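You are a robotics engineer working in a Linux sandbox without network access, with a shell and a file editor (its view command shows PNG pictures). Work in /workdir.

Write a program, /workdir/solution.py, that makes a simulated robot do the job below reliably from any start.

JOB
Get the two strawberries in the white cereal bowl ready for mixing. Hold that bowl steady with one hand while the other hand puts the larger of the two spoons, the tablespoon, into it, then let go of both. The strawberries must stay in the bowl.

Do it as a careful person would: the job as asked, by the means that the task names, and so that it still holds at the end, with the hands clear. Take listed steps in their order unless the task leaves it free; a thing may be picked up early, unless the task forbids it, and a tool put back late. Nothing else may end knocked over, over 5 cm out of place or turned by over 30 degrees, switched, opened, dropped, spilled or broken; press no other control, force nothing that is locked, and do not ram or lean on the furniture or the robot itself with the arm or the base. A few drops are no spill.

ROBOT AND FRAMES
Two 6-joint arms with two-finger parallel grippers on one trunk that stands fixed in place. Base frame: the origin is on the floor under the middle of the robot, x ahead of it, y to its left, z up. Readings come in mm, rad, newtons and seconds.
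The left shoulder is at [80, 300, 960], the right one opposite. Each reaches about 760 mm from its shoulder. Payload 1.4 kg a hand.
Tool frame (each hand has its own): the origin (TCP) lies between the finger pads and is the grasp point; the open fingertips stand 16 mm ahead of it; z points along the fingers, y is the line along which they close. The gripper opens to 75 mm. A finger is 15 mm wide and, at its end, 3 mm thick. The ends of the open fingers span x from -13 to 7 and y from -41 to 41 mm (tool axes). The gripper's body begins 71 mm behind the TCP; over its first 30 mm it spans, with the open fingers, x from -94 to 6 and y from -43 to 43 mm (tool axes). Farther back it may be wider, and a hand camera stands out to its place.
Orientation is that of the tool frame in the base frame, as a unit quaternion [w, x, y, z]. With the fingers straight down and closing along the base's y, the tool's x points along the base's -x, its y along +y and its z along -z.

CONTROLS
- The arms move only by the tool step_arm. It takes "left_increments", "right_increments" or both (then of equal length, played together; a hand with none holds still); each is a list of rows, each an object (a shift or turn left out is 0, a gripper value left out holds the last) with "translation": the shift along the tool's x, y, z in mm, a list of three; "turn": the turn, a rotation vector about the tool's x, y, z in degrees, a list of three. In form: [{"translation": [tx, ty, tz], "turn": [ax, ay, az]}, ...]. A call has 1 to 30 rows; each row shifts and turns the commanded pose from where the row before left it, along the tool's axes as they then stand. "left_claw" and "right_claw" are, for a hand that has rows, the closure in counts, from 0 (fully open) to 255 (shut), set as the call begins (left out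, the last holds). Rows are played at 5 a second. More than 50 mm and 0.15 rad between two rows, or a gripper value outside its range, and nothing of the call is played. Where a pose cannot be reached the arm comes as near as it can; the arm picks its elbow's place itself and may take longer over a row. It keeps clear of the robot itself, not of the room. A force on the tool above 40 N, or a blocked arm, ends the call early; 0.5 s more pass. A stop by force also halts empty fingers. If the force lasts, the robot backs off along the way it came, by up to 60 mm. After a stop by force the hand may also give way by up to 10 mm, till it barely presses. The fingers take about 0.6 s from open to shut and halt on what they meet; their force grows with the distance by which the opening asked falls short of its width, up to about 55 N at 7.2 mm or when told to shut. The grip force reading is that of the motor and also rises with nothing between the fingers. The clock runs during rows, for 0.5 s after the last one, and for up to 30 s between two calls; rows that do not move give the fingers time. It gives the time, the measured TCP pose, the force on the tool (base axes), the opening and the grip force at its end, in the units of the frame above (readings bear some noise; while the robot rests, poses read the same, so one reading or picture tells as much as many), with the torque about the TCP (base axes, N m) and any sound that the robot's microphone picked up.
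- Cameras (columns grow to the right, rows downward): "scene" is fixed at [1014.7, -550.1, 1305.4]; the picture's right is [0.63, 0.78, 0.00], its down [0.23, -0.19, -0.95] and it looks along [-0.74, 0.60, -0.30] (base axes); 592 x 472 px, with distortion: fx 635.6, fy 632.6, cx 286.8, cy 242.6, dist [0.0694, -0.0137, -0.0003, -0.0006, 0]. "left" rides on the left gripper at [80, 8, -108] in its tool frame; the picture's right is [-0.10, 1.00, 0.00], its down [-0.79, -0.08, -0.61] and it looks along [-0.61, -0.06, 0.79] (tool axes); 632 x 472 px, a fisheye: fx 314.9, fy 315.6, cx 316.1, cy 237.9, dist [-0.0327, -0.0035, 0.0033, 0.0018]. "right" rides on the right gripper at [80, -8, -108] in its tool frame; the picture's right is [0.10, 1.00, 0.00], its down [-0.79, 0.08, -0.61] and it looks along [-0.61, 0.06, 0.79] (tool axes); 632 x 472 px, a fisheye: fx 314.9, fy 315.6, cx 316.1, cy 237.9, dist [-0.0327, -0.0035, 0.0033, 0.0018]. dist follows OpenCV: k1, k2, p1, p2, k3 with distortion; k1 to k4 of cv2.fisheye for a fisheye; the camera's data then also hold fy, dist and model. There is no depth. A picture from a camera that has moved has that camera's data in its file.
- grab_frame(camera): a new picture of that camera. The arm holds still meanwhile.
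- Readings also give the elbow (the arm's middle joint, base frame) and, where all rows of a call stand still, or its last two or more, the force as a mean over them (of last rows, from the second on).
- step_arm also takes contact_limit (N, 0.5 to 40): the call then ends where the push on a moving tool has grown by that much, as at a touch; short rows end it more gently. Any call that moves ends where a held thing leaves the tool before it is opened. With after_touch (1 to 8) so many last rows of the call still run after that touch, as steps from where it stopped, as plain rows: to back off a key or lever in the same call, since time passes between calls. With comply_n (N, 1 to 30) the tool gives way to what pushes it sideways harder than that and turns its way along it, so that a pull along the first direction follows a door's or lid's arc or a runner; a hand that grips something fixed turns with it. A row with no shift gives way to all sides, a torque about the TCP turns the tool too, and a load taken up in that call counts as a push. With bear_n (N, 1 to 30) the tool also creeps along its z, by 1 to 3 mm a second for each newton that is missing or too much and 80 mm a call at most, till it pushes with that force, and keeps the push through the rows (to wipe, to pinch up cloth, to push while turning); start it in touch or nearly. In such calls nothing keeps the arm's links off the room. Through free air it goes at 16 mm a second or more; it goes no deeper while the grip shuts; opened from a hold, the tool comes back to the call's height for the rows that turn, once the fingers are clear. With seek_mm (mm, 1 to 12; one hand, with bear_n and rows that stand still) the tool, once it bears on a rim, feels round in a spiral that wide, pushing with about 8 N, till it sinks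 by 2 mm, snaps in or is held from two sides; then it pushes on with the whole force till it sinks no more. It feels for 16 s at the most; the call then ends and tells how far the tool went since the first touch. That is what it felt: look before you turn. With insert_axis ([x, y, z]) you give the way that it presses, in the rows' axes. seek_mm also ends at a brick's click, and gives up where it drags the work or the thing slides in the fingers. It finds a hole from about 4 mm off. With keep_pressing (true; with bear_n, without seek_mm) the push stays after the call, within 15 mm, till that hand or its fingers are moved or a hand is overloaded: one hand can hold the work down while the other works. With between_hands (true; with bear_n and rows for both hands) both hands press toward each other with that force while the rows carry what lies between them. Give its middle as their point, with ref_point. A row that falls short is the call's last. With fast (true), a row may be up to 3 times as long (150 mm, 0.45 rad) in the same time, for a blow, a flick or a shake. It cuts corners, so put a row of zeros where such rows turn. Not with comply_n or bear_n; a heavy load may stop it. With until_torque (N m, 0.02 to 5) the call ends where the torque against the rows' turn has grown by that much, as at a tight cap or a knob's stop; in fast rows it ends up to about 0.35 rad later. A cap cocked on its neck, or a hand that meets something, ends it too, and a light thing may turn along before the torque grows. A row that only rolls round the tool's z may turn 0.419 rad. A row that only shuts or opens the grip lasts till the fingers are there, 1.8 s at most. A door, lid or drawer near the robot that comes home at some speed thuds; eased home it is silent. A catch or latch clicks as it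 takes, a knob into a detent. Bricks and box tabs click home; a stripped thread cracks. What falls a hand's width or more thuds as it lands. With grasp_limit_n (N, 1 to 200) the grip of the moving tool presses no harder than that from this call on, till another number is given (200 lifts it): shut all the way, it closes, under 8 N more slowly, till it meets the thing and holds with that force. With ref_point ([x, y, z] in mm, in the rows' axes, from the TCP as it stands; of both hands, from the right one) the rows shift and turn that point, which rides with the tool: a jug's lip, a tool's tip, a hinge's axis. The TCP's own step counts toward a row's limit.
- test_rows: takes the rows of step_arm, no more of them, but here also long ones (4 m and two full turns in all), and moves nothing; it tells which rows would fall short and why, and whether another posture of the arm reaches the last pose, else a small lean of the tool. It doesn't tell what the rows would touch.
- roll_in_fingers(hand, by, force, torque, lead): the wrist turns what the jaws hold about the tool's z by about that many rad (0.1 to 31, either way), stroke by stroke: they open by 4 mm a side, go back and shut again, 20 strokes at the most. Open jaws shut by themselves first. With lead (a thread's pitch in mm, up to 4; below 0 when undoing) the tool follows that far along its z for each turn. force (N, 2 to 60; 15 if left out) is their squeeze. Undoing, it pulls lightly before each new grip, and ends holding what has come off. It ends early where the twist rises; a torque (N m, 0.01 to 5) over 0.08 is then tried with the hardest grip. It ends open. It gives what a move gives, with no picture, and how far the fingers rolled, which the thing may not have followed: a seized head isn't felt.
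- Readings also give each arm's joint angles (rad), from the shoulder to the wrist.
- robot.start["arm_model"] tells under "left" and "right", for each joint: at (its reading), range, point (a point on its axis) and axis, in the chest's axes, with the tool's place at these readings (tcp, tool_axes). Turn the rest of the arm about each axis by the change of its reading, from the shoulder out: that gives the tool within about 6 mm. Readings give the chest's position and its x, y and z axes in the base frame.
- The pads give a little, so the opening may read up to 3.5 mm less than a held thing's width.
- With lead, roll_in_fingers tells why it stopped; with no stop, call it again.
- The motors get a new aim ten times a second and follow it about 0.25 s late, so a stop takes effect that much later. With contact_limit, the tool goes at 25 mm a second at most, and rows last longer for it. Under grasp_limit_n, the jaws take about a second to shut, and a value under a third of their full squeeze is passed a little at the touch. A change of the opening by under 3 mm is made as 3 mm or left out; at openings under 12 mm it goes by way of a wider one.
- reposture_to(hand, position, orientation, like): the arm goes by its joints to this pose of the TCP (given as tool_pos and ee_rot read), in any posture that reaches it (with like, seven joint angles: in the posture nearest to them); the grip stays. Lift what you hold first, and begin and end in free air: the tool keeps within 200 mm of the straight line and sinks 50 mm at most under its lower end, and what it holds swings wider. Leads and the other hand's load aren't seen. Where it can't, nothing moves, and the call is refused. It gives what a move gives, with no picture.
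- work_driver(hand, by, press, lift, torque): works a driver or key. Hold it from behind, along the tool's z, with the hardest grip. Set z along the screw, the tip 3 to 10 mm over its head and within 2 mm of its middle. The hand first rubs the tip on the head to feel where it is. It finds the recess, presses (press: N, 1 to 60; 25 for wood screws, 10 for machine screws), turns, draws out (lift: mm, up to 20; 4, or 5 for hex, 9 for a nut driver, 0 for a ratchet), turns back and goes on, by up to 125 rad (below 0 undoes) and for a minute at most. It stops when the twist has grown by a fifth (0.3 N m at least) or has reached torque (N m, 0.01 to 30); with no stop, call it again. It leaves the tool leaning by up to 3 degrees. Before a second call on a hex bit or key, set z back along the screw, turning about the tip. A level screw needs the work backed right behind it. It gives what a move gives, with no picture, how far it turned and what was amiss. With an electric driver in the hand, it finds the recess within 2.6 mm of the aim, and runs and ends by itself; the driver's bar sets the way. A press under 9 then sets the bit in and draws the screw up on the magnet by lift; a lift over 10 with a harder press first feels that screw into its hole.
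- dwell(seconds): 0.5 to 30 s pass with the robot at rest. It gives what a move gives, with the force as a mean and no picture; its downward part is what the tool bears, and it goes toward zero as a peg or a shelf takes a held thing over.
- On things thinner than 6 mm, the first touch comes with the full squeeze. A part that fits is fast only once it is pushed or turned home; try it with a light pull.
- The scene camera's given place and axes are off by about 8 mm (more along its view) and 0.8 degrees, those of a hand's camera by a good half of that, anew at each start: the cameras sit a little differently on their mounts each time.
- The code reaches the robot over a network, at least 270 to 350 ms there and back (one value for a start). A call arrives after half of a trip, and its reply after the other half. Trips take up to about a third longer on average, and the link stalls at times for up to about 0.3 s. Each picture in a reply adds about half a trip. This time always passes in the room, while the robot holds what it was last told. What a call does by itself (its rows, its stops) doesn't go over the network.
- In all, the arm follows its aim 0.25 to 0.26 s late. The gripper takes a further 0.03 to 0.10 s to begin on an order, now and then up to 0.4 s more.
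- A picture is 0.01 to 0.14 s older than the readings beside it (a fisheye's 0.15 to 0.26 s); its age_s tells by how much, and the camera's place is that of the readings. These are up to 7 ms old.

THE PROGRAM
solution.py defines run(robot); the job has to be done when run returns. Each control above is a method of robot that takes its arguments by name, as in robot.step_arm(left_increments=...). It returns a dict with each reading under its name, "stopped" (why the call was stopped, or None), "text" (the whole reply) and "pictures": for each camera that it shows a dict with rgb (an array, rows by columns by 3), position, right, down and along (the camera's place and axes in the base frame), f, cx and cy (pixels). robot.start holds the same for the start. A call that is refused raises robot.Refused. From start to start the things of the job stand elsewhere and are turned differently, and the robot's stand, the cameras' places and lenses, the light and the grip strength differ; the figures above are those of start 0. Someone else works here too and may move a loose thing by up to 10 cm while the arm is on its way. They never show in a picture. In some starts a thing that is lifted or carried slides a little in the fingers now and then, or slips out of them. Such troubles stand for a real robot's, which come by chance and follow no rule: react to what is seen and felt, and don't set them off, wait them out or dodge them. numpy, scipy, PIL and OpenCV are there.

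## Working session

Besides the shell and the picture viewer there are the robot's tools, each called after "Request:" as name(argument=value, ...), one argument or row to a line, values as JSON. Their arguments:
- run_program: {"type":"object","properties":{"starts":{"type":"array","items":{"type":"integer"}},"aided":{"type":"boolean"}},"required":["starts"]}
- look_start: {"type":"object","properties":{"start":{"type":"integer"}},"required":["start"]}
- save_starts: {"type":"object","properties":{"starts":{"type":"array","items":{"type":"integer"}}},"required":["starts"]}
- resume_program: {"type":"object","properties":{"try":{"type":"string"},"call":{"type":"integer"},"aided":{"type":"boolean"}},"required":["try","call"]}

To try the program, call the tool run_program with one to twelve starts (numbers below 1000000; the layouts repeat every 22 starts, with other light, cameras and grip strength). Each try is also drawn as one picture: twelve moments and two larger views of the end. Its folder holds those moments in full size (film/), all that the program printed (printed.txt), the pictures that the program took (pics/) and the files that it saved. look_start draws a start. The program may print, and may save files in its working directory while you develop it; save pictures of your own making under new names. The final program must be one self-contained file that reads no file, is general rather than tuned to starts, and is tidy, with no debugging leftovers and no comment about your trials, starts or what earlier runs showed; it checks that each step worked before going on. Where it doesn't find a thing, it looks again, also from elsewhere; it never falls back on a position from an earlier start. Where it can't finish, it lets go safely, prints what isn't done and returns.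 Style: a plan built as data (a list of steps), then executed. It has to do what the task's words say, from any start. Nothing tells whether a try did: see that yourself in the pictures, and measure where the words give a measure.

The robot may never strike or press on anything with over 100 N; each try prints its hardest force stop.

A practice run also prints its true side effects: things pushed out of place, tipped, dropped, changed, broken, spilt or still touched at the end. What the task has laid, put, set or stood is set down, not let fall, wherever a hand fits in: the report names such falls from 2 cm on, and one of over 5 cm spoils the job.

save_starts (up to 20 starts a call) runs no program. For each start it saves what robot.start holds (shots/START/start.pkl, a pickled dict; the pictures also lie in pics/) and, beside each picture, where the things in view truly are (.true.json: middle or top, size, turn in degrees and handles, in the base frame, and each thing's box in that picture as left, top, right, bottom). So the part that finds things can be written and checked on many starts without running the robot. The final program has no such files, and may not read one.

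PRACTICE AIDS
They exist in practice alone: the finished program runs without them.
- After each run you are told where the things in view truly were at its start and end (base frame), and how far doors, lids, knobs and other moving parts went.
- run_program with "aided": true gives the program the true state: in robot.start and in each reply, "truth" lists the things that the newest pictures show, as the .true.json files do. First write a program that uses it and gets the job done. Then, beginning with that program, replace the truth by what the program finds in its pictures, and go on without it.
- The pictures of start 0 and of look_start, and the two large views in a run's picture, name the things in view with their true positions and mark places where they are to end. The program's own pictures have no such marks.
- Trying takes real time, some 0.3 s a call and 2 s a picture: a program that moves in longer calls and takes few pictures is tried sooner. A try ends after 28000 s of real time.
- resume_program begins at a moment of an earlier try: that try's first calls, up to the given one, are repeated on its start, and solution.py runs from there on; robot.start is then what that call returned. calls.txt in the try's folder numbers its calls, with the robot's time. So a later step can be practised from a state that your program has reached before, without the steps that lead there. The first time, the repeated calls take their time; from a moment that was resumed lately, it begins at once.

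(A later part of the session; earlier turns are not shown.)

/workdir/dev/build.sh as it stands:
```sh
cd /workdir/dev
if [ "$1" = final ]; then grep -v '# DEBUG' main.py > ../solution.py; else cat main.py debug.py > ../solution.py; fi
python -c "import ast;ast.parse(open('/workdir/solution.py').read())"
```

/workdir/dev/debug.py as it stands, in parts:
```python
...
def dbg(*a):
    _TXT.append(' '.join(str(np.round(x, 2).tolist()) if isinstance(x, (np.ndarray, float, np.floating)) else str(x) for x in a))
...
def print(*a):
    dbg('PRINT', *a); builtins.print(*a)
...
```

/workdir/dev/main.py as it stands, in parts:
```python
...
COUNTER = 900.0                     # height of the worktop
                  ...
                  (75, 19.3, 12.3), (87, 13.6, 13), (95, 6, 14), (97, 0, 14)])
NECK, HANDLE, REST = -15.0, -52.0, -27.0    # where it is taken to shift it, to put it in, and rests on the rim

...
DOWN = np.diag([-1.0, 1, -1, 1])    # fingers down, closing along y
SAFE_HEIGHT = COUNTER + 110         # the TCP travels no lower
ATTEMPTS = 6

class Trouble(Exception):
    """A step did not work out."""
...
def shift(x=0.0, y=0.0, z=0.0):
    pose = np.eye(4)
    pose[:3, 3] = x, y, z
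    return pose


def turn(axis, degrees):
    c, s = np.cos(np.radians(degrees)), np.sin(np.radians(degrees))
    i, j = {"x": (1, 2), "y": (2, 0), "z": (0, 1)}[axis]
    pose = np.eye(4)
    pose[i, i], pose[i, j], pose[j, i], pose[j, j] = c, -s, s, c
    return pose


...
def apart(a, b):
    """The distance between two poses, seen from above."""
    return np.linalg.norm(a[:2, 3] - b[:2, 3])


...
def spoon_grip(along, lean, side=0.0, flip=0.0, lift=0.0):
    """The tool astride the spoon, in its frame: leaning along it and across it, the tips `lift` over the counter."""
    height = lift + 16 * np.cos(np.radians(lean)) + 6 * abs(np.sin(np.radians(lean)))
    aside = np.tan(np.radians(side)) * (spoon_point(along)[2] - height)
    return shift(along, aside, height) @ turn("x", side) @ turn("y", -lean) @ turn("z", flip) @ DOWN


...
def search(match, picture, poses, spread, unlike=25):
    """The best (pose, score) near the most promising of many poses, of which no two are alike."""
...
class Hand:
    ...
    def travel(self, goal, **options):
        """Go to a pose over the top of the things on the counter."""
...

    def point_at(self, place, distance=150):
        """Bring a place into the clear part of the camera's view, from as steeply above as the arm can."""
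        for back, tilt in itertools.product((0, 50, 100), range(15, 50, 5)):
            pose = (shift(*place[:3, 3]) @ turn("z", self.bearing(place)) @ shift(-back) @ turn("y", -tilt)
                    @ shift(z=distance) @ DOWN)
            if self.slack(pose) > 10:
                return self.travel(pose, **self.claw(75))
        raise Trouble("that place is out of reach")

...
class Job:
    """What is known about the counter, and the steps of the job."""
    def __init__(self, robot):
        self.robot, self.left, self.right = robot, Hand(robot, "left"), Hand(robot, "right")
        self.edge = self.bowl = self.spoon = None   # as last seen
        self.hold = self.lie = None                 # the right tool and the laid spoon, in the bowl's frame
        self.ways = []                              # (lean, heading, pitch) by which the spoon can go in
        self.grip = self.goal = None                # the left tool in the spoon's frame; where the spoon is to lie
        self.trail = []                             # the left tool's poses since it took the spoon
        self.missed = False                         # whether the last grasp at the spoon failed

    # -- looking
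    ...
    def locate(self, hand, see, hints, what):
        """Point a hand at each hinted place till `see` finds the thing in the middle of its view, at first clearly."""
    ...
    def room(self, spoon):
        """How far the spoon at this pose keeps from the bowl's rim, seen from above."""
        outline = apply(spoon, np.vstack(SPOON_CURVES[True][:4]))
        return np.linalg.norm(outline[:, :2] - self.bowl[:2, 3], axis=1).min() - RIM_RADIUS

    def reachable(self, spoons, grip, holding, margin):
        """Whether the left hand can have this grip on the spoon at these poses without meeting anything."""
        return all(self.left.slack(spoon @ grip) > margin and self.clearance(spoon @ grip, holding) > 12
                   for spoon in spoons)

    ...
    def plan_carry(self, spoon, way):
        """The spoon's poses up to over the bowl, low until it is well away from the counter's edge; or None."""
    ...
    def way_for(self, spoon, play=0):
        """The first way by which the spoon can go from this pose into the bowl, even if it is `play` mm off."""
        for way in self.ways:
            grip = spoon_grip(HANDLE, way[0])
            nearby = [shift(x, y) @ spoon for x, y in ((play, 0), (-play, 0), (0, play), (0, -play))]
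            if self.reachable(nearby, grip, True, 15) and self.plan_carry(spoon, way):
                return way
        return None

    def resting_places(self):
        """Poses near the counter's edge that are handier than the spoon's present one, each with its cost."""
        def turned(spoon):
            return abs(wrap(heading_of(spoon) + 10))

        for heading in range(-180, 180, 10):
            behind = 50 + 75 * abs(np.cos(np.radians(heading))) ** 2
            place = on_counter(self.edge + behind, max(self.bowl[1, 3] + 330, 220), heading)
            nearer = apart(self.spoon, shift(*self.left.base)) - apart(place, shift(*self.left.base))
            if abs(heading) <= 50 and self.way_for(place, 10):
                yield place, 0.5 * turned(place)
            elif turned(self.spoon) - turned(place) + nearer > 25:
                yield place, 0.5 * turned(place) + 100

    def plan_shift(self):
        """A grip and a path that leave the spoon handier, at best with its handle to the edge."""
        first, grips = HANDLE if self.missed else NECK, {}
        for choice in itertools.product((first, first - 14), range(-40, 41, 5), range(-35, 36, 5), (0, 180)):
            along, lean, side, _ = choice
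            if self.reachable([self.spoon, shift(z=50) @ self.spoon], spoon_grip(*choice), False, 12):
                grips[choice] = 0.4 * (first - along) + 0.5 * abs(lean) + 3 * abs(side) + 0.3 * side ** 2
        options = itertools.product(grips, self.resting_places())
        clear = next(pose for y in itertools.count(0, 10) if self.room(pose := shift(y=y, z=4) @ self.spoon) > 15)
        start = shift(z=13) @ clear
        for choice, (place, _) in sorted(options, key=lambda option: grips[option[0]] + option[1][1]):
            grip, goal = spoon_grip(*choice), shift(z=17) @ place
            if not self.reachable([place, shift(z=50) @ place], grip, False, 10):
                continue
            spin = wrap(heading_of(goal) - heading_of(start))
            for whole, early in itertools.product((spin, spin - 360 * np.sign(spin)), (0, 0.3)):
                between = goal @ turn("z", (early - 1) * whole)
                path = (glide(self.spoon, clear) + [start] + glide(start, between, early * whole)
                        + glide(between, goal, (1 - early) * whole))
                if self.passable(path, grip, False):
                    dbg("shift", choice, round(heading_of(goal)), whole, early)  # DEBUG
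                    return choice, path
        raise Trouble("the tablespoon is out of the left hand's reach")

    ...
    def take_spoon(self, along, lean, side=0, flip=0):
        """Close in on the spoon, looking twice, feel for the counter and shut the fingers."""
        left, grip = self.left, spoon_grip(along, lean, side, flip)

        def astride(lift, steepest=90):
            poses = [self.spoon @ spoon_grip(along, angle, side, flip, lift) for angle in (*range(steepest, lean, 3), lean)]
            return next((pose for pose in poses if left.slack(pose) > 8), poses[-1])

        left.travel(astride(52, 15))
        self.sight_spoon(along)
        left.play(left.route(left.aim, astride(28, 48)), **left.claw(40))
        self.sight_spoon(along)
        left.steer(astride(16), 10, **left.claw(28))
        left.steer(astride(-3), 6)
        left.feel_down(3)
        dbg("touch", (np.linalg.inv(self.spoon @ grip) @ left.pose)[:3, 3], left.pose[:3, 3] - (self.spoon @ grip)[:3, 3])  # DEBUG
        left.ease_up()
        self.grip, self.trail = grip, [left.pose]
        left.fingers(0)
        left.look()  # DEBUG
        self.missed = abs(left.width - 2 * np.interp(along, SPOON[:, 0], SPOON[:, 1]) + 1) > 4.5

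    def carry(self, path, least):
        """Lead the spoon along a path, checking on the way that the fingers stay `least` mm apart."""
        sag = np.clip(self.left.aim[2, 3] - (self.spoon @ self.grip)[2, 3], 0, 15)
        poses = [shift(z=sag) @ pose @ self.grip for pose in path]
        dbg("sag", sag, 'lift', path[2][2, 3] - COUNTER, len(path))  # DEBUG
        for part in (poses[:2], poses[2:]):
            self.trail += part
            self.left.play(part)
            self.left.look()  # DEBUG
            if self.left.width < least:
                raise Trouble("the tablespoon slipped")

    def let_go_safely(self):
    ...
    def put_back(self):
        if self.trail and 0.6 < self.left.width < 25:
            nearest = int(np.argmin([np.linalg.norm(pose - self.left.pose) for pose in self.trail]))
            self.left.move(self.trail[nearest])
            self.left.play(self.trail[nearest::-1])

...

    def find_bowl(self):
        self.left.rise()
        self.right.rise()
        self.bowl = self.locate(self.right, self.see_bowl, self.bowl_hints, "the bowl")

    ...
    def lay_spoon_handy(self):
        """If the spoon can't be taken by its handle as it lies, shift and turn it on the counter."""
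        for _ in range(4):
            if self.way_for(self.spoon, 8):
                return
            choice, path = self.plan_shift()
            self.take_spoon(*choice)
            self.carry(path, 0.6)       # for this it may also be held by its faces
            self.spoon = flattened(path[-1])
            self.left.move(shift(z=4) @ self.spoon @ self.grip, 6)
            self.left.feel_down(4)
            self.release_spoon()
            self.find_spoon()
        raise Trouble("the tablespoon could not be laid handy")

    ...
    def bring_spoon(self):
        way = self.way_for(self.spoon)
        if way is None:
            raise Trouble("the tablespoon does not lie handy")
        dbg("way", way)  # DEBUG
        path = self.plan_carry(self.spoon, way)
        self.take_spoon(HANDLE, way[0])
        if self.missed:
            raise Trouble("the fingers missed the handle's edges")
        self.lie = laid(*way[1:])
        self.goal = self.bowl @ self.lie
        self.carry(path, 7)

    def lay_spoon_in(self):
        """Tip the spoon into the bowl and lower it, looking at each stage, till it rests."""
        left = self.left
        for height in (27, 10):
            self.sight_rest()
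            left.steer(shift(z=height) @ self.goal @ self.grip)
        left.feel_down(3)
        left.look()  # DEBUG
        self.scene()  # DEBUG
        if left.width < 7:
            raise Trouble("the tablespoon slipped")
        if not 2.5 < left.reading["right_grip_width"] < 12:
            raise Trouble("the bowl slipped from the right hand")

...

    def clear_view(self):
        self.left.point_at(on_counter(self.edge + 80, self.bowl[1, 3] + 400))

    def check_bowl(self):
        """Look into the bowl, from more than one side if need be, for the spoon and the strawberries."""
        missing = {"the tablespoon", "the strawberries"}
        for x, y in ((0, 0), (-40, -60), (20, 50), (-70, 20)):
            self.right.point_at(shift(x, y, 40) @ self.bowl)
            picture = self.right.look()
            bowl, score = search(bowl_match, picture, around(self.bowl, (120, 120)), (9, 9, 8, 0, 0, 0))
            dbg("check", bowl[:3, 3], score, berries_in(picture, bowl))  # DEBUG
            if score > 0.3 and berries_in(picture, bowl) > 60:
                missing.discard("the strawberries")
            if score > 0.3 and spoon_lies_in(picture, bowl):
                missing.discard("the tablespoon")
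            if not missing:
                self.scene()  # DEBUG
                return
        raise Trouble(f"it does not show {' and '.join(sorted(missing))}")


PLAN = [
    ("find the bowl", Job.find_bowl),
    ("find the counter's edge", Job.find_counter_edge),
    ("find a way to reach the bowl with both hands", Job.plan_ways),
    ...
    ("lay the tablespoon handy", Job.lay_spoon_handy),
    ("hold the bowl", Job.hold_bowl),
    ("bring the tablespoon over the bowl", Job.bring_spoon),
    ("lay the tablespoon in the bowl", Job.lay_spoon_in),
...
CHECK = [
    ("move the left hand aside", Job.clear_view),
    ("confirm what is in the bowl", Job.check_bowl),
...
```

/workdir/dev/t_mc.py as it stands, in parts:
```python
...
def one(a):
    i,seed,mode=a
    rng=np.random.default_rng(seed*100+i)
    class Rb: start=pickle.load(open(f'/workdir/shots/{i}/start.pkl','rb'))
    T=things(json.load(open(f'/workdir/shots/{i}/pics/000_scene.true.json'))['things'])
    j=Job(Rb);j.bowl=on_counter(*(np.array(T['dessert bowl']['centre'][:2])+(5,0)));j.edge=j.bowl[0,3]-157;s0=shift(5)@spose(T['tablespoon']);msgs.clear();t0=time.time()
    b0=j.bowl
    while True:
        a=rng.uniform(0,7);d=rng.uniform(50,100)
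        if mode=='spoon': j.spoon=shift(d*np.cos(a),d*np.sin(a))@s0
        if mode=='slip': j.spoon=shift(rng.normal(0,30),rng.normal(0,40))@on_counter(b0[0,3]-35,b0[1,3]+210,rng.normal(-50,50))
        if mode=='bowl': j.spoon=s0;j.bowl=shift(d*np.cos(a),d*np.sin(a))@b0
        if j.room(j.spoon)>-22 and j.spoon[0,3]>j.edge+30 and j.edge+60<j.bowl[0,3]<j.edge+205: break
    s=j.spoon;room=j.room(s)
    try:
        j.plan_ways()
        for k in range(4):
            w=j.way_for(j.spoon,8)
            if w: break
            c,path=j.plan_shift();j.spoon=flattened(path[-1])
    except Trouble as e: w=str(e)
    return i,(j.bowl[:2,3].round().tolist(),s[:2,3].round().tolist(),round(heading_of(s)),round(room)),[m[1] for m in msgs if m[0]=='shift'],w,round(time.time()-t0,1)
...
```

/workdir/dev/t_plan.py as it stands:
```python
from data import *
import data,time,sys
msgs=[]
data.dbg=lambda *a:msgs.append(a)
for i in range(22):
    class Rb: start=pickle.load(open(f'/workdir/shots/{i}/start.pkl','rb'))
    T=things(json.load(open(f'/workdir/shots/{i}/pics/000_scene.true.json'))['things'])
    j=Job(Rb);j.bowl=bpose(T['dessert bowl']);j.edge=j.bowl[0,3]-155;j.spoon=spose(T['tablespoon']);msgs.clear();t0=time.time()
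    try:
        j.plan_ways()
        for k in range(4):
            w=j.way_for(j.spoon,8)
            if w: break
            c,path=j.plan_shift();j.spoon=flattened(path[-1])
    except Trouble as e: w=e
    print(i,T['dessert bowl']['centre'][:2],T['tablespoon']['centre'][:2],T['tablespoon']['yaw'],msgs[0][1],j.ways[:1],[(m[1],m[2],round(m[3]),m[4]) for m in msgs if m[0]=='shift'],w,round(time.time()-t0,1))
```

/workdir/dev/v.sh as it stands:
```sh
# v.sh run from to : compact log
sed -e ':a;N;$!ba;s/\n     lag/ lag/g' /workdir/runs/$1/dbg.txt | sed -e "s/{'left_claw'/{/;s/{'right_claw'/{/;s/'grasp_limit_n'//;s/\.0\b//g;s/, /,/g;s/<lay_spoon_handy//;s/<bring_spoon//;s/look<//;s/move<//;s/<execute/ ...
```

Request:
run_program(
  starts=[152,180,186,189,183,187,185,191],
  aided=true,
)

```text
start 152: the program ran to its end; ended at 92 s after 52 calls; force stops 0; side effects: none; picture: runs/015_start152/film.png
truly, at the start (base frame, mm): tablespoon middle [481.0, 121.0, 910.0], turned -30.0 degrees; dessert bowl middle [550.0, -50.0, 934.0], turned -90.0 degrees; strawberry middle [532.0, -57.0, 921.0], turned -62.0 degrees; left island cupboard door middle [479.0, 229.0, 511.0], turned to 0.0 degrees (shut 0.0, open 108.0); right island cupboard door middle [479.0, -129.0, 511.0], turned to 0.0 degrees (shut 0.0, open 108.0); top utensil unit drawer middle [678.0, -532.0, 780.0], slid to 0.0 (shut 0.0, open 475.0)
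truly, at the end (base frame, mm): tablespoon middle [529.0, -12.0, 954.0], turned -59.0 degrees; dessert bowl middle [550.0, -51.0, 934.0], turned -92.0 degrees; strawberry middle [530.0, -56.0, 921.0], turned -67.0 degrees; strawberry middle [566.0, -37.0, 921.0], turned -79.0 degrees; strawberry slice middle [822.0, 14.0, 964.0], turned -121.0 degrees; strawberry slice middle [854.0, 59.0, 959.0], turned -82.0 degrees; cutting board middle [850.0, 50.0, 909.0], turned -90.0 degrees; glass bowl middle [857.0, 54.0, 943.0], turned -90.0 degrees; strawberry slice middle [872.0, 45.0, 960.0], turned 126.0 degrees; teaspoon middle [765.0, -350.0, 907.0], turned -15.0 degrees; strawberry slice middle [857.0, 82.0, 956.0], turned 110.0 degrees; strawberry slice middle [885.0, 52.0, 970.0], turned -155.0 degrees; strawberry slice middle [887.0, 69.0, 955.0], turned 4.0 degrees
truly, parts that move: left island cupboard door turns from 0 (shut) to 108 (open) degrees: 0 at the start, 0 to 0 on the way, 0 at the end; right island cupboard door turns from 0 (shut) to 108 (open) degrees: 0 at the start, 0 to 0 on the way, 0 at the end; top utensil unit drawer slides from 0 (shut) to 475 (open) mm: 0 at the start, 0 to 0 on the way, 0 at the end
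Done: the tablespoon is in the bowl with the strawberries.

start 180: the program ran to its end; ended at 194 s after 101 calls; force stops 0; side effects: none; picture: runs/015_start180/film.png
truly, at the start (base frame, mm): tablespoon middle [518.0, 73.0, 910.0], turned 39.0 degrees; dessert bowl middle [500.0, -100.0, 934.0], turned -90.0 degrees; strawberry middle [482.0, -107.0, 921.0], turned -62.0 degrees; right island cupboard door middle [429.0, -179.0, 511.0], turned to 0.0 degrees (shut 0.0, open 108.0); left island cupboard door middle [429.0, 179.0, 511.0], turned to 0.0 degrees (shut 0.0, open 108.0)
truly, at the end (base frame, mm): tablespoon middle [484.0, -61.0, 956.0], turned -58.0 degrees; dessert bowl middle [507.0, -103.0, 934.0], turned -101.0 degrees; strawberry middle [495.0, -121.0, 921.0], turned -76.0 degrees; strawberry middle [523.0, -92.0, 921.0], turned -91.0 degrees; strawberry slice middle [772.0, -36.0, 964.0], turned -121.0 degrees; strawberry slice middle [766.0, 7.0, 958.0], turned 0.0 degrees; strawberry slice middle [777.0, 23.0, 956.0], turned 157.0 degrees; strawberry slice middle [804.0, 9.0, 959.0], turned -82.0 degrees; glass bowl middle [807.0, 4.0, 943.0], turned -90.0 degrees; cutting board middle [800.0, 0.0, 909.0], turned -90.0 degrees; strawberry slice middle [822.0, -5.0, 960.0], turned 126.0 degrees; strawberry slice middle [807.0, 32.0, 956.0], turned 110.0 degrees; strawberry slice middle [835.0, 2.0, 970.0], turned -155.0 degrees; teaspoon middle [715.0, -400.0, 907.0], turned -15.0 degrees; strawberry slice middle [837.0, 19.0, 955.0], turned 4.0 degrees; strawberry slice middle [844.0, 16.0, 960.0], turned 86.0 degrees
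truly, parts that move: right island cupboard door turns from 0 (shut) to 108 (open) degrees: 0 at the start, 0 to 0 on the way, 0 at the end; left island cupboard door turns from 0 (shut) to 108 (open) degrees: 0 at the start, 0 to 0 on the way, 0 at the end; clamshell lid turns from 0 (shut) to 180 (open) degrees: 180 at the start, 180 to 180 on the way, 180 at the end
Could not lay the tablespoon handy: the tablespoon is no longer where it lay.
Could not bring the tablespoon over the bowl: the left arm stopped in row 3 (left hand): the held thing left the tool; the commanded pose is now the measured one.
Could not confirm what is in the bowl: it does not show the tablespoon.
Done: the tablespoon is in the bowl with the strawberries.

start 186: the program ran to its end; ended at 122 s after 68 calls; force stops 0; side effects: none; picture: runs/015_start186/film.png
truly, at the start (base frame, mm): tablespoon middle [459.0, 51.0, 910.0], turned -10.0 degrees; dessert bowl middle [500.0, -150.0, 934.0], turned -90.0 degrees; strawberry middle [482.0, -157.0, 921.0], turned -62.0 degrees; right island cupboard door middle [429.0, -229.0, 511.0], turned to 0.0 degrees (shut 0.0, open 108.0); left island cupboard door middle [429.0, 129.0, 511.0], turned to 0.0 degrees (shut 0.0, open 108.0); top cutlery unit drawer middle [628.0, 532.0, 780.0], slid to 0.0 (shut 0.0, open 475.0)
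truly, at the end (base frame, mm): tablespoon middle [470.0, -26.0, 910.0], turned -2.0 degrees; dessert bowl middle [503.0, -149.0, 934.0], turned -95.0 degrees; strawberry middle [493.0, -168.0, 921.0], turned -69.0 degrees; strawberry middle [520.0, -136.0, 921.0], turned -84.0 degrees; strawberry slice middle [766.0, -43.0, 958.0], turned 0.0 degrees; strawberry slice middle [772.0, -86.0, 964.0], turned -121.0 degrees; strawberry slice middle [777.0, -27.0, 956.0], turned 157.0 degrees; strawberry slice middle [776.0, -66.0, 956.0], turned 68.0 degrees; strawberry slice middle [796.0, -80.0, 958.0], turned 11.0 degrees; strawberry slice middle [804.0, -41.0, 959.0], turned -82.0 degrees; strawberry slice middle [803.0, -81.0, 942.0], turned -104.0 degrees; strawberry slice middle [807.0, -18.0, 956.0], turned 110.0 degrees; glass bowl middle [807.0, -46.0, 943.0], turned -90.0 degrees; strawberry slice middle [815.0, -9.0, 951.0], turned -86.0 degrees; cutting board middle [800.0, -50.0, 909.0], turned -90.0 degrees; strawberry slice middle [816.0, -78.0, 955.0], turned -32.0 degrees
truly, parts that move: right island cupboard door turns from 0 (shut) to 108 (open) degrees: 0 at the start, 0 to 0 on the way, 0 at the end; left island cupboard door turns from 0 (shut) to 108 (open) degrees: 0 at the start, 0 to 0 on the way, 0 at the end; top cutlery unit drawer slides from 0 (shut) to 475 (open) mm: 0 at the start, 0 to 0 on the way, 0 at the end
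Could not bring the tablespoon over the bowl: the tablespoon is no longer where it lay.
Could not lay the tablespoon handy: the left arm is held up.
Could not lay the tablespoon handy: the left arm is held up.
Could not lay the tablespoon handy: the left arm is held up.
Could not bring the tablespoon over the bowl: the tablespoon does not lie handy.
Could not lay the tablespoon handy: the left arm is held up.
Not done: lay the tablespoon handy; hold the bowl; bring the tablespoon over the bowl; lay the tablespoon in the bowl; let go of the tablespoon; let go of the bowl

start 189: the program ran to its end; ended at 371 s after 205 calls; force stops 0; side effects: none; picture: runs/015_start189/film.png
truly, at the start (base frame, mm): tablespoon middle [482.0, 137.0, 910.0], turned 54.0 degrees; dessert bowl middle [500.0, -50.0, 934.0], turned -90.0 degrees; strawberry middle [482.0, -57.0, 921.0], turned -62.0 degrees; left island cupboard door middle [429.0, 229.0, 511.0], turned to 0.0 degrees (shut 0.0, open 108.0); right island cupboard door middle [429.0, -129.0, 511.0], turned to 0.0 degrees (shut 0.0, open 108.0); top utensil unit drawer middle [628.0, -532.0, 780.0], slid to 0.0 (shut 0.0, open 475.0); teaspoon middle [715.0, -350.0, 907.0], turned -15.0 degrees
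truly, at the end (base frame, mm): tablespoon middle [493.0, -1.0, 955.0], turned -51.0 degrees; dessert bowl middle [506.0, -48.0, 934.0], turned -102.0 degrees; strawberry middle [502.0, -61.0, 923.0], turned -82.0 degrees; strawberry middle [512.0, -27.0, 921.0], turned -93.0 degrees; strawberry slice middle [772.0, 14.0, 964.0], turned -121.0 degrees; strawberry slice middle [766.0, 57.0, 958.0], turned 0.0 degrees; strawberry slice middle [776.0, 34.0, 956.0], turned 68.0 degrees; strawberry slice middle [777.0, 73.0, 956.0], turned 157.0 degrees; strawberry slice middle [804.0, 59.0, 959.0], turned -82.0 degrees; glass bowl middle [807.0, 54.0, 943.0], turned -90.0 degrees; cutting board middle [800.0, 50.0, 909.0], turned -90.0 degrees; strawberry slice middle [822.0, 45.0, 960.0], turned 126.0 degrees; strawberry slice middle [807.0, 82.0, 956.0], turned 110.0 degrees; strawberry slice middle [835.0, 52.0, 970.0], turned -155.0 degrees; teaspoon middle [715.0, -350.0, 907.0], turned -15.0 degrees; strawberry slice middle [837.0, 69.0, 955.0], turned 4.0 degrees
truly, parts that move: left island cupboard door turns from 0 (shut) to 108 (open) degrees: 0 at the start, 0 to 0 on the way, 0 at the end; right island cupboard door turns from 0 (shut) to 108 (open) degrees: 0 at the start, 0 to 0 on the way, 0 at the end; top utensil unit drawer slides from 0 (shut) to 475 (open) mm: 0 at the start, 0 to 0 on the way, 0 at the end; clamshell lid turns from 0 (shut) to 180 (open) degrees: 180 at the start, 180 to 180 on the way, 180 at the end
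Could not lay the tablespoon in the bowl: the tablespoon slipped.
Could not confirm what is in the bowl: it does not show the tablespoon.
Could not bring the tablespoon over the bowl: the fingers missed the handle's edges.
Could not bring the tablespoon over the bowl: the tablespoon slipped.
Could not confirm what is in the bowl: it does not show the tablespoon.
Done: the tablespoon is in the bowl with the strawberries.

start 183: the program ran to its end; ended at 136 s after 75 calls; force stops 0; side effects: none; picture: runs/015_start183/film.png
truly, at the start (base frame, mm): tablespoon middle [473.0, 105.0, 910.0], turned -136.0 degrees; dessert bowl middle [500.0, -100.0, 934.0], turned -90.0 degrees; strawberry middle [482.0, -107.0, 921.0], turned -62.0 degrees; strawberry middle [516.0, -86.0, 921.0], turned -79.0 degrees; right island cupboard door middle [429.0, -179.0, 511.0], turned to 0.0 degrees (shut 0.0, open 108.0); left island cupboard door middle [429.0, 179.0, 511.0], turned to 0.0 degrees (shut 0.0, open 108.0)
truly, at the end (base frame, mm): tablespoon middle [480.0, -58.0, 954.0], turned -62.0 degrees; dessert bowl middle [502.0, -99.0, 934.0], turned -93.0 degrees; strawberry middle [483.0, -93.0, 922.0], turned -15.0 degrees; strawberry middle [518.0, -84.0, 921.0], turned -78.0 degrees; strawberry slice middle [772.0, -36.0, 964.0], turned -121.0 degrees; strawberry slice middle [777.0, 23.0, 956.0], turned 157.0 degrees; strawberry slice middle [804.0, 9.0, 959.0], turned -82.0 degrees; glass bowl middle [807.0, 4.0, 943.0], turned -90.0 degrees; cutting board middle [800.0, 0.0, 909.0], turned -90.0 degrees; strawberry slice middle [822.0, -5.0, 960.0], turned 126.0 degrees; strawberry slice middle [807.0, 32.0, 956.0], turned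 110.0 degrees; strawberry slice middle [835.0, 2.0, 970.0], turned -155.0 degrees; strawberry slice middle [837.0, 19.0, 955.0], turned 4.0 degrees; teaspoon middle [715.0, -400.0, 907.0], turned -15.0 degrees; strawberry slice middle [844.0, 16.0, 960.0], turned 86.0 degrees
truly, parts that move: right island cupboard door turns from 0 (shut) to 108 (open) degrees: 0 at the start, 0 to 0 on the way, 0 at the end; left island cupboard door turns from 0 (shut) to 108 (open) degrees: 0 at the start, 0 to 0 on the way, 0 at the end; clamshell lid turns from 0 (shut) to 180 (open) degrees: 180 at the start, 180 to 180 on the way, 180 at the end
Could not lay the tablespoon handy: the left arm stopped in row 15 (left hand): the held thing left the tool; the commanded pose is now the measured one.
Done: the tablespoon is in the bowl with the strawberries.

start 187: the program ran to its end; ended at 155 s after 84 calls; force stops 0; side effects: none; picture: runs/015_start187/film.png
truly, at the start (base frame, mm): tablespoon middle [379.0, 148.0, 910.0], turned 78.0 degrees; dessert bowl middle [450.0, -150.0, 934.0], turned -90.0 degrees; strawberry middle [432.0, -157.0, 921.0], turned -62.0 degrees; strawberry middle [466.0, -136.0, 921.0], turned -79.0 degrees
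truly, at the end (base frame, mm): tablespoon middle [429.0, -110.0, 954.0], turned -58.0 degrees; dessert bowl middle [451.0, -150.0, 934.0], turned -92.0 degrees; strawberry middle [431.0, -156.0, 921.0], turned -66.0 degrees; strawberry middle [464.0, -133.0, 921.0], turned -76.0 degrees; strawberry slice middle [722.0, -86.0, 964.0], turned -121.0 degrees; strawberry slice middle [716.0, -43.0, 958.0], turned 0.0 degrees; strawberry slice middle [727.0, -27.0, 956.0], turned 157.0 degrees; strawberry slice middle [754.0, -41.0, 959.0], turned -82.0 degrees; strawberry slice middle [740.0, -12.0, 950.0], turned -47.0 degrees; glass bowl middle [757.0, -46.0, 943.0], turned -90.0 degrees; cutting board middle [750.0, -50.0, 909.0], turned -90.0 degrees; strawberry slice middle [757.0, -18.0, 956.0], turned 110.0 degrees; strawberry slice middle [772.0, -55.0, 960.0], turned 126.0 degrees; strawberry slice middle [785.0, -48.0, 970.0], turned -155.0 degrees; strawberry slice middle [787.0, -31.0, 955.0], turned 4.0 degrees; strawberry slice middle [794.0, -34.0, 960.0], turned 86.0 degrees
truly, parts that move: clamshell lid turns from 0 (shut) to 180 (open) degrees: 180 at the start, 180 to 180 on the way, 180 at the end; left island cupboard door turns from 0 (shut) to 108 (open) degrees: 0 at the start, 0 to 0 on the way, 0 at the end; top cutlery unit drawer slides from 0 (shut) to 475 (open) mm: 0 at the start, 0 to 0 on the way, 0 at the end
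Could not lay the tablespoon handy: the tablespoon is no longer where it lay.
Done: the tablespoon is in the bowl with the strawberries.

start 185: the program ran to its end; ended at 140 s after 73 calls; force stops 0; side effects: none; picture: runs/015_start185/film.png
truly, at the start (base frame, mm): tablespoon middle [431.0, 180.0, 910.0], turned 170.0 degrees; dessert bowl middle [500.0, -150.0, 934.0], turned -90.0 degrees; strawberry middle [482.0, -157.0, 921.0], turned -62.0 degrees; strawberry middle [516.0, -136.0, 921.0], turned -79.0 degrees; top cutlery unit drawer middle [628.0, 532.0, 780.0], slid to 0.0 (shut 0.0, open 475.0); right island cupboard door middle [429.0, -229.0, 511.0], turned to 0.0 degrees (shut 0.0, open 108.0); second cutlery unit drawer middle [628.0, 532.0, 637.0], slid to 0.0 (shut 0.0, open 475.0)
truly, at the end (base frame, mm): tablespoon middle [481.0, -114.0, 963.0], turned -61.0 degrees; dessert bowl middle [503.0, -150.0, 934.0], turned -94.0 degrees; strawberry middle [490.0, -166.0, 921.0], turned -76.0 degrees; strawberry middle [519.0, -137.0, 921.0], turned -83.0 degrees; strawberry slice middle [772.0, -86.0, 964.0], turned -121.0 degrees; strawberry slice middle [804.0, -41.0, 959.0], turned -82.0 degrees; glass bowl middle [807.0, -46.0, 943.0], turned -90.0 degrees; cutting board middle [800.0, -50.0, 909.0], turned -90.0 degrees; strawberry slice middle [807.0, -18.0, 956.0], turned 110.0 degrees; strawberry slice middle [822.0, -55.0, 960.0], turned 126.0 degrees; strawberry slice middle [835.0, -48.0, 970.0], turned -155.0 degrees; strawberry slice middle [837.0, -31.0, 955.0], turned 4.0 degrees; strawberry slice middle [844.0, -34.0, 960.0], turned 86.0 degrees; teaspoon middle [715.0, -450.0, 907.0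], turned -15.0 degrees
truly, parts that move: top cutlery unit drawer slides from 0 (shut) to 475 (open) mm: 0 at the start, 0 to 0 on the way, 0 at the end; right island cupboard door turns from 0 (shut) to 108 (open) degrees: 0 at the start, 0 to 0 on the way, 0 at the end; second cutlery unit drawer slides from 0 (shut) to 475 (open) mm: 0 at the start, 0 to 0 on the way, 0 at the end; clamshell lid turns from 0 (shut) to 180 (open) degrees: 180 at the start, 180 to 180 on the way, 180 at the end; left island cupboard door turns from 0 (shut) to 108 (open) degrees: 0 at the start, 0 to 0 on the way, 0 at the end
Done: the tablespoon is in the bowl with the strawberries.

start 191: the program ran to its end; ended at 143 s after 73 calls; force stops 0; side effects: none; picture: runs/015_start191/film.png
truly, at the start (base frame, mm): tablespoon middle [420.0, 220.0, 910.0], turned 174.0 degrees; dessert bowl middle [500.0, -50.0, 934.0], turned -90.0 degrees; strawberry middle [482.0, -57.0, 921.0], turned -62.0 degrees; strawberry middle [516.0, -36.0, 921.0], turned -79.0 degrees; right island cupboard door middle [429.0, -129.0, 511.0], turned to 0.0 degrees (shut 0.0, open 108.0); top cutlery unit drawer middle [628.0, 632.0, 780.0], slid to 0.0 (shut 0.0, open 475.0); top utensil unit drawer middle [628.0, -532.0, 780.0], slid to 0.0 (shut 0.0, open 475.0)
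truly, at the end (base frame, mm): tablespoon middle [478.0, -11.0, 954.0], turned -61.0 degrees; dessert bowl middle [500.0, -52.0, 934.0], turned -93.0 degrees; strawberry middle [479.0, -48.0, 923.0], turned -22.0 degrees; strawberry middle [516.0, -38.0, 921.0], turned -78.0 degrees; strawberry slice middle [772.0, 14.0, 964.0], turned -121.0 degrees; strawberry slice middle [804.0, 59.0, 959.0], turned -82.0 degrees; glass bowl middle [807.0, 54.0, 943.0], turned -90.0 degrees; cutting board middle [800.0, 50.0, 909.0], turned -90.0 degrees; strawberry slice middle [822.0, 45.0, 960.0], turned 126.0 degrees; strawberry slice middle [807.0, 82.0, 956.0], turned 110.0 degrees; strawberry slice middle [835.0, 52.0, 970.0], turned -155.0 degrees; teaspoon middle [715.0, -350.0, 907.0], turned -15.0 degrees; strawberry slice middle [837.0, 69.0, 955.0], turned 4.0 degrees; strawberry slice middle [844.0, 66.0, 960.0], turned 86.0 degrees
truly, parts that move: right island cupboard door turns from 0 (shut) to 108 (open) degrees: 0 at the start, 0 to 0 on the way, 0 at the end; top cutlery unit drawer slides from 0 (shut) to 475 (open) mm: 0 at the start, 0 to 0 on the way, 0 at the end; top utensil unit drawer slides from 0 (shut) to 475 (open) mm: 0 at the start, 0 to 0 on the way, 0 at the end; clamshell lid turns from 0 (shut) to 180 (open) degrees: 180 at the start, 180 to 180 on the way, 180 at the end
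Done: the tablespoon is in the bowl with the strawberries.
```

```bash
cd /workdir/dev && python sumry.py 015 | grep "^18[569]\|^180"; bash v.sh 015_start186 | grep -v "lies\|LEANT" | grep -m1 -B11 -A3 "held up" | cut -c1-170; bash v.sh 015_start186 | grep "^shift"; grep -m1 "out of reach" ../runs/015_start186/dbg.txt | cut -c1-500
```

```text
180 L4 S0.54 shift (-15,25,-10,0) -10 -49.95 0 s0.01T ! the tablespoon is no longer S0.53 S0.58 way (45,-62,20) s0.53T s0.72F w12.1 t3 ! the held thing left the too ck0.68/963.34 in0.09 ck0.55/822.87 in0.07 ck0.71/1005.4 in0.08 ck0.55/926.53 in0.1 ! it does not show the tables S0.54 way (45,-57,20) s0.43T s0.66F w12.2 t2 r0.64 r0.65 ck0.61/272.77 in0.48 DONE END rel (-23,42) z956 t17 bowl moved (7,-3) y-101.0
185 L9 S0.46 shift (-15,-5,0,180) 50 -122.63 0 s0.49T s0.49T w9.9 t9 S0.46 way (45,-57,14) s0.27T s0.22F w14.9 t167 r0.72 r0.77 ck0.57/193.05 in0.26 DONE END rel (-22,36) z963 t154 bowl moved (3,0) y-94.0
186 L10 S0.42 way (51,-57,20) s-0.01T ! the tablespoon is no longer S0.47 S0.49 shift (-15,35,0,0) -10 -73 0 OOR ! the left arm is held up. OOR RESYNC S0.49 shift (-15,40,0,0) -10 -7.8 0 OOR ! the left arm is held up. OOR RESYNC S0.52 shift (-15,40,0,0) -10 -7.91 0 RESYNC OOR ! the left arm is held up. OOR RESYNC S0.51 ! the tablespoon does not lie RESYNC S0.5 shift (-15,35,0,0) -10 -7.51 0 OOR ! the left arm is held up. OOR ! lay the tablespoon handy; h END rel (-33,123) z910 t4 bowl moved (3,1) y-95.0
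189 L13 S0.57 shift (-15,5,-5,0) -10 -65.94 0 s0.43T s0.42T w7.2 t21 S0.47 way (42,-62,20) s0.44T s0.43F w10.0 t167 r0.67 r0.57 ! the tablespoon slipped. ck0.47/613.7 in0.15 ck0.39/414.82 in0.11 ck0.47/718.13 in0.12 ck0.4/529.11 in0.16 ! it does not show the tables S0.45 way (42,-62,20) s0.4T s0.52F w2.5 t93 ! the fingers missed the hand S0.47 way (42,-62,20) s0.42T s0.47F w9.5 t166 ! the tablespoon slipped. ck0.47/701.82 in0.13 ck0.38/586.25 in0.13 ck0.47/740.46 in0.15 ck0.42/703.18 in0.17 ! it does not show the tables S0.43 way (42,-62,20) s0.47T s0.62F w12.5 t2 r0.68 r0.59 ck0.42/423.52 in0.5 DONE END rel (-13,47) z955 t19 bowl moved (6,2) y-102.0
see_bowl [507.77,-147.54,896.24] 0.6 1031.96
hold (-135,0,0)
ways [(51,-57,20),(54,-62,20),(57,-62,20),(60,-62,20),(48,-57,17),(63,-62,20),(66,-62,20),(69,-62,20),(45,-57,14),(72,-62,20)]
  c27 t52 l n8 [420.9,61.6,1036.1] F [1.9,-2.9,0.9] w 75  {: 0} travel<point_at<locate  lag [-0.67,-0.99,-4.85] 1.16
  c28 pic 11 left locate<find_spoon | spoon [470,-26,910] y-2 t4 |  bowl [503,-150,934] y-94 t0
see_spoon [478.9,-43.52,910.34] -1.34 0.47
  c29 t56 l n4 [428,-0.4,1039.9] F [-4.9,3.9,-3.7] w 75  {: 0} travel<point_at<locate  lag [-1.43,2.86,3.95] 0.61
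  c30 pic 12 left locate<find_spoon | spoon [470,-26,910] y-2 t4 |  bowl [503,-150,934] y-94 t0
see_spoon [472.88,-44.42,912.23] -2.97 0.49
shift (-15,35,0,0) -10 -7.03 0
  c31 t61 l n12 [441.8,-22.7,1014.3] F [-0.8,1.2,1.6] w 75   travel ['left hand out of reach,approached as far as the arm can: row 6 (row 6: the arm would meet the other 
PRINT Could not lay the tablespoon handy: the left arm is held up.
  c32 t62 l n4 [446.8,-24.1,1029] F [1.3,-0.6,0.6] w 75   rise<release_spoon ["left hand out of reach,approached as far as the arm can: row 2 (row 2: the arm can't take t
  c33 pic 13 scene scene<bowl_hints<locate<find_bowl | spoon [470,-26,910] y-2 t4 |  bowl [503,-150,934] y-94 t0
scene bowl [476.31,-128.15,900] 0.55
shift (-15,35,0,0) -10 -7.03 0
shift (-15,40,0,0) -10 -7.8 0
shift (-15,40,0,0) -10 -7.91 0
shift (-15,35,0,0) -10 -7.51 0
  c31 t61 l n12 [441.8, -22.7, 1014.3] F [-0.8, 1.2, 1.6] w 75.0   travel<take_spoon<lay_spoon_handy ['left hand out of reach, approached as far as the arm can: row 6 (row 6: the arm would meet the other arm; short by 7.0 mm and 0.07 rad)']
```

```bash
cd /workdir/dev && bash v.sh 015_start189 | grep -v "lies\|LEANT" | grep -m1 -B27 -A10 "PRINT" | cut -c1-150
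```

```text
sight_spoon [-0.44,2.09,0] 1.66 z -1.67 0.43 False
  c47 t87 l n2 [437.4,305.4,935.7] F [2.3,0,1.2] w 28  {: 160} steer  lag [-1,0.54,0.99] 0.15
  c48 t89 l n5 [437.8,304.3,925.6] F [-3.4,-0.6,9.6] w 28   steer  lag [-0.97,-0.45,13.68] 0.57
  c49 t90 l n3 [437.7,304.3,925.1] F [-5.6,0.6,13.8] w 27.8   feel_down  lag [-1.07,-0.45,18.18] 1.05
touch [-6.29,-0.97,-6.71] [-0.07,-0.99,9.19]
  c50 t92 l n3 [437.7,305.2,925.6] F [-4.7,-0.7,7.9] w 27.8   ease_up  lag [-1.07,0.45,11.68] 1.07
  c51 t93 l n2 [437.7,305.1,925.8] F [-4.8,-1.3,6.6] w 28   ease_up  lag [-1.07,0.35,8.88] 1.07
  c52 t94 l n2 [437.7,305.1,926] F [-5.6,0.3,3] w 28   ease_up  lag [-1.07,0.35,6.08] 1.07
  c53 t96 l n2 [437.5,305.2,926.1] F [-5.1,-1.8,1.5] w 28   ease_up  lag [-1.27,0.45,3.18] 0.96
  c54 t97 l n2 [437.5,304.9,926.6] F [-5,-1.2,-0.5] w 28   ease_up  lag [-1.27,0.15,0.68] 0.72
  c55 t99 l n8 [437.8,304.4,926.8] F [-3.8,-0.1,0.2] w 10  {: 255,: 200} fingers  lag [-0.97,-0.35,0.88] 0.69
  c56 pic 16 left take_spoon | spoon [469,295,911] y-16 t167 |  bowl [502,-49,935] y-93 t1
sag 10.01 lift 26 26
  c57 t101 l n3 [429.2,305,941.4] F [0.2,0.5,-3.5] w 10   carry  lag [-5.06,-0.63,-10.52] 1.24
  c58 pic 17 left carry | spoon [460,297,925] y-15 t166 |  bowl [502,-49,935] y-93 t1
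  c59 t108 l n25 [459.2,47.6,1024.5] F [-5.5,3.5,-2.9] w 10   carry  lag [-5.33,4.06,-0.91] 0.9
  c60 pic 18 left carry | spoon [477,26,1007] y-63 t165 |  bowl [502,-49,935] y-93 t1
  c61 pic 19 left sight_rest<lay_spoon_in | spoon [477,26,1007] y-63 t164 |  bowl [502,-49,935] y-93 t1
sight_rest [-6.32,-12.98,15.5] [-2.72,-1.97,0] 0.67
  c62 t112 l n10 [465,26.5,1022.7] F [-5.1,3.2,-3.6] w 10   steer<lay_spoon_in  lag [0.37,2.05,0.49] 0.42
  c63 pic 20 left sight_rest<lay_spoon_in | spoon [476,12,999] y-63 t153 |  bowl [502,-49,935] y-94 t1
sight_rest [-0.33,-17.47,14.72] [-1.04,0.8,0] 0.57
  c64 t114 l n4 [469.1,21.8,1007.2] F [2.7,-1.4,3] w 2   steer<lay_spoon_in  lag [4.18,-0.16,4.16] 1.6
  c65 t116 l n3 [469.8,19.2,1004] F [5.7,-2.4,3.6] w 2   feel_down<lay_spoon_in  lag [4.88,-2.76,5.96] 2.2
  c66 t118 l n3 [469.1,18.8,1002.5] F [2.6,-2.6,3.7] w 2   feel_down<lay_spoon_in  lag [4.18,-3.16,9.46] 2.52
  c67 pic 21 left lay_spoon_in | spoon [488,14,967] y-49 t98 |  bowl [502,-48,935] y-93 t1
  c68 pic 22 scene scene<lay_spoon_in | spoon [488,14,967] y-49 t98 |  bowl [502,-48,935] y-93 t1
PRINT Could not lay the tablespoon in the bowl: the tablespoon slipped.
  c69 t121 l n7 [462.9,43.7,1018.2] F [5.2,-2,1.9] w 2   put_back<let_go_safely  lag [-1.63,0.16,-7.21] 1.4
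  c70 t127 l n28 [443.7,302.5,938] F [-1.3,-0.1,4.5] w 2   put_back<let_go_safely  lag [6.2,-2.4,11.4] 2.3
  c71 t130 l n4 [443.9,302.2,939] F [1.4,-0.3,1.2] w 46  {: 99,: 200} fingers<release_spoon<let_go_safely  lag [6.4,-2.7,12.4] 2.58
  c72 t132 l n7 [437.8,303.4,1002.9] F [0.1,0.6,-3] w 46   rise<release_spoon  lag [0.3,-1.5,-7.1] 0.63
  c73 t134 r n4 [454.8,-96.7,981.9] F [2.6,0.5,1.3] w 45.2  {: 99,: 200} fingers<release_bowl<let_go_safely  lag [-0.48,1.7,-1.53] 0.52
  c74 t136 r n7 [445.7,-105.9,1023.8] F [0.5,-0.2,-2.7] w 45.2   release_bowl<let_go_safely  lag [0.54,2.41,-7.58] 0.93
  c75 t139 l n10 [393.6,349.2,1045.1] F [-3.1,-1.3,-3] w 75  {: 0} travel<point_at<clear_view  lag [-2.08,-1.96,0.21] 0.73
  c76 t143 r n16 [446,-80.1,1064.8] F [7.4,4,5.3] w 75  {: 0} travel<point_at<check_bowl  lag [0.6,0.06,-5.1] 0.82
  c77 pic 23 right check_bowl | spoon [472,273,911] y-7 t167 |  bowl [502,-49,934] y-94 t0
check [504.89,-34.34,917.51] 0.47 613.7
```

```bash
cd /workdir/dev && cat > t_stats.py <<'E'
import glob,re
R=[]
for d in sorted(glob.glob('/workdir/runs/0*_start*')):
    try: L=open(d+'/dbg.txt').read().split('\n')
    except: continue
    if int(d.split('/')[-1][:3])<8: continue
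    cur=None
    for l in L:
        if l.startswith('shift ('): cur=[eval(l[6:l.index(')')+1]),d.split('/')[-1][:3]+'/'+d.split('start')[1]];ev=[]
        if cur is None: continue
        t=re.search(r'spoon \[.*?\] y\S+ t(\d+)',l)
        if 'sight_spoon' in l and t and not ev: ev.append('t0='+t[1])
        if 'fingers<take_spoon' in l: ev.append('w'+re.search(r' w ([0-9.]+)',l)[1])
        if t and ('look<take_spoon' in l or 'look<carry' in l): ev.append(t[1])
        if 'left the tool' in l and 'PRINT' not in l: ev.append('SLIP')
        if t and 'find_spoon' in l and ' left ' in l:
            if len(ev)>1: R.append((cur,ev+['->'+t[1]]))
            cur=None
for c,e in sorted(R,key=lambda r:(r[0][0][0],abs(r[0][0][2]))): print(*[int(x) for x in c[0]],c[1],*e)
E
python t_stats.py
```

```text
-52 15 0 0 014/176 t0=4 w13.8 4 4 3 ->4
-52 10 -5 0 014/173 t0=4 w13.5 4 3 4 ->4
-52 0 15 0 013/110 t0=4 w1.5 76 ->4
-29 10 -5 0 013/132 t0=4 w9.4 5 5 6 ->4
-29 15 -5 0 013/151 t0=4 w10.2 5 SLIP ->4
-29 5 10 0 012/110 t0=4 w10.4 8 9 9 ->4
-29 5 10 0 014/154 t0=4 w10.1 5 5 6 ->4
-29 5 10 0 014/176 t0=4 w2.2 82 84 83 ->4
-22 5 10 0 009/88 t0=4 w9.0 7 7 7 ->4
-15 20 0 0 012/110 t0=4 w7.8 8 8 6 ->4
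-15 -25 0 180 012/112 t0=4 w10.2 0 2 2 ->4
-15 -15 0 0 012/129 t0=4 w8.1 3 4 3 ->4
-15 -25 0 180 013/132 t0=4 w10.1 4 5 7 ->4
-15 -20 0 0 013/151 t0=4 w8.6 1 1 3 ->4
-15 -25 0 180 014/168 t0=4 w9.9 3 2 2 ->4
-15 -5 0 180 015/185 t0=4 w9.9 9 9 96 ->166
-15 0 0 0 015/187 t0=4 w8.3 15 14 13 ->4
-15 -5 0 180 015/191 t0=4 w9.5 3 3 3 ->4
-15 5 -5 0 012/123 t0=4 w7.8 3 5 3 ->4
-15 15 -5 0 012/129 t0=4 w8.1 2 2 4 ->4
-15 -35 5 0 013/132 t0=4 w9.7 1 0 SLIP ->4
-15 15 -5 0 013/151 t0=4 w8.2 2 1 3 ->4
-15 0 5 0 015/183 t0=4 w8.4 6 6 SLIP ->4
-15 5 -5 0 015/189 t0=4 w7.2 21 94 91 ->168
-15 -5 10 0 012/111 t0=4 w7.6 7 9 13 ->4
-15 25 -10 0 012/114 t0=4 w6.8 11 13 8 ->4
-15 5 -10 0 012/129 t0=4 w8.6 0 SLIP ->4
-15 -5 10 0 014/155 t0=4 w7.8 9 9 15 ->4
-15 -40 -15 180 014/173 t0=4 w2.7 72 73 72 ->4
-15 20 20 0 013/110 t0=4 w2.6 81 ->4
-8 0 0 0 008/77 t0=4 w6.7 31 99 97 ->168
-8 -20 0 180 009/102 t0=4 w8.8 1 1 1 ->4
-8 -20 0 0 009/107 t0=4 w8.6 3 2 4 ->4
-8 0 0 0 009/90 t0=4 w7.7 1 1 3 ->4
-8 -5 0 180 009/97 t0=4 w8.6 5 5 7 ->4
-8 0 0 0 009/99 t0=4 w7.3 9 9 7 ->4
-8 15 -5 0 009/107 t0=4 w7.7 4 4 6 ->4
-8 0 5 0 009/95 t0=4 w7.5 2 1 6 ->4
-8 25 -10 0 009/92 t0=4 w6.9 8 10 5 ->4
8 0 5 0 009/89 t0=4 w3.0 85 88 93 ->167
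```

```bash
cd /workdir/dev && cp main.py main_v4.py && python - <<'E'
s=open('main.py').read()
def rep(a,b,n=1):
    global s
    assert s.count(a)==n,(s.count(a),a)
    s=s.replace(a,b)
def cut(a,b,new=''):
    global s
    i=s.index(a);j=s.index(b,i)
    s=s[:i]+new+s[j:]
rep("NECK, HANDLE, REST = -15.0, -52.0, -27.0    # where it is taken to shift it, to put it in, and rests on the rim",
    "HANDLE, REST = -52.0, -27.0         # where along it the fingers take it, and where it rests on the rim")
rep("ATTEMPTS = 6","ATTEMPTS = 8")
rep("        self.missed = False                         # whether the last grasp at the spoon failed\n","")
cut("        first, grips = HANDLE if self.missed","        options = itertools","""        grips, narrow = {}, {HANDLE: 0, -38: 6, -26: 22, -15: 45}   # the narrower the place, the sooner it rolls over
        for choice in itertools.product(narrow, range(-40, 41, 5), range(-35, 36, 5), (0, 180)):
            along, lean, side, _ = choice
            if self.reachable([self.spoon, shift(z=50) @ self.spoon], spoon_grip(*choice), False, 12):
                grips[choice] = narrow[along] + 0.5 * abs(lean) + 3 * abs(side) + 0.3 * side ** 2
""")
cut("        self.missed = abs(left.width","    def carry(","""        self.check_grip()

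    def check_grip(self):
        if not self.spoon_held():
            raise Trouble("the tablespoon is not between the fingers")

    def spoon_held(self):
        return 0.6 < self.left.width < 22

""")
rep('''    def carry(self, path, least):
        """Lead the spoon along a path, checking on the way that the fingers stay `least` mm apart."""''','''    def carry(self, path):
        """Lead the spoon along a path, higher by as much as the arm sags, and check the grip on the way."""''')
rep('''            if self.left.width < least:
                raise Trouble("the tablespoon slipped")
''','''            self.check_grip()
''')
rep("self.carry(path, 0.6)       # for this it may also be held by its faces","self.carry(path)")
rep("self.carry(path, 7)","self.carry(path)")
rep('''        if self.missed:
            raise Trouble("the fingers missed the handle's edges")
''','')
rep('''        if left.width < 7:
            raise Trouble("the tablespoon slipped")
''','''        self.check_grip()
''')
rep("if self.trail and 0.6 < self.left.width < 25:","if self.trail and self.spoon_held():")
rep('''    def point_at(''','''    def stand_aside(self):
        """Wait where the other arm and its camera are not hindered."""
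        self.travel(shift(390, 1.25 * self.base[1], COUNTER + 150) @ turn("y", -20) @ DOWN)

    def point_at(''')
cut("    def find_bowl(self):","        self.bowl = self.locate(","""    def left_aside(self):
        self.left.stand_aside()

    def right_aside(self):
        self.right.stand_aside()

    def find_bowl(self):
""")
cut("    def clear_view(self):","    def check_bowl(")
rep('''    ("find the bowl", Job.find_bowl),
''','''    ("move the left hand aside", Job.left_aside),
    ("find the bowl", Job.find_bowl),
    ("move the right hand aside", Job.right_aside),
''')
rep('''    ("hold the bowl", Job.hold_bowl),
''','''    ("make room at the bowl", Job.left_aside),
    ("hold the bowl", Job.hold_bowl),
''')
rep("Job.clear_view","Job.left_aside")
rep("if self.reachable(nearby, grip, True, 15) and self.plan_carry(spoon, way):","if self.room(spoon) > 12 + play and self.reachable(nearby, grip, True, 15) and self.plan_carry(spoon, way):")
rep("if self.way_for(self.spoon, 8):","if self.way_for(self.spoon, 10):")
rep("self.way_for(place, 10)","self.way_for(place, 12)")
open('main.py','w').write(s)
E
sed -i 's/way_for(j.spoon,8)/way_for(j.spoon,10)/' t_plan.py t_mc.py; bash build.sh; python t_plan.py | sed 's/.*)\] \[(/[(/' | grep -v "^[0-9].* \[\] " | cut -c1-150; python t_mc.py spoon 15; python t_mc.py slip 6
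```

```text
[((-52.0, 5, 10, 0), -30, 96, 0.3)] (60, -52, 20) 0.3
[((-52.0, -10, 10, 0), -40, 97, 0.3)] (51, -57, 20) 0.3
[((-52.0, -10, 0, 180), 50, -181, 0)] (45, -62, 20) 0.3
[((-52.0, 25, -5, 0), -10, -49, 0)] (45, -62, 20) 0.2
[((-52.0, 0, 5, 0), -10, 126, 0.3)] (45, -62, 20) 0.2
[((-52.0, -10, 0, 180), 50, -120, 0)] (51, -57, 20) 0.2
[((-52.0, 0, 0, 0), -10, -88, 0)] (45, -62, 20) 0.3
[((-52.0, -30, 0, 180), -90, 98, 0)] (45, -62, 14) 0.3
[((-52.0, -5, 5, 180), 50, -124, 0)] (42, -62, 20) 0.2
[((-52.0, -10, 0, 180), 50, -158, 0)] (45, -62, 20) 0.2
[((-52.0, -40, -5, 180), 80, -21, 0), ((-52.0, 15, -5, 0), -10, -90, 0.3)] (72, -52, 20) 0.6
0 of 330 max time 0.7 shifts [140 170  20] side>=15 39
0 of 132 max time 0.3 shifts [94 38] side>=15 5
```

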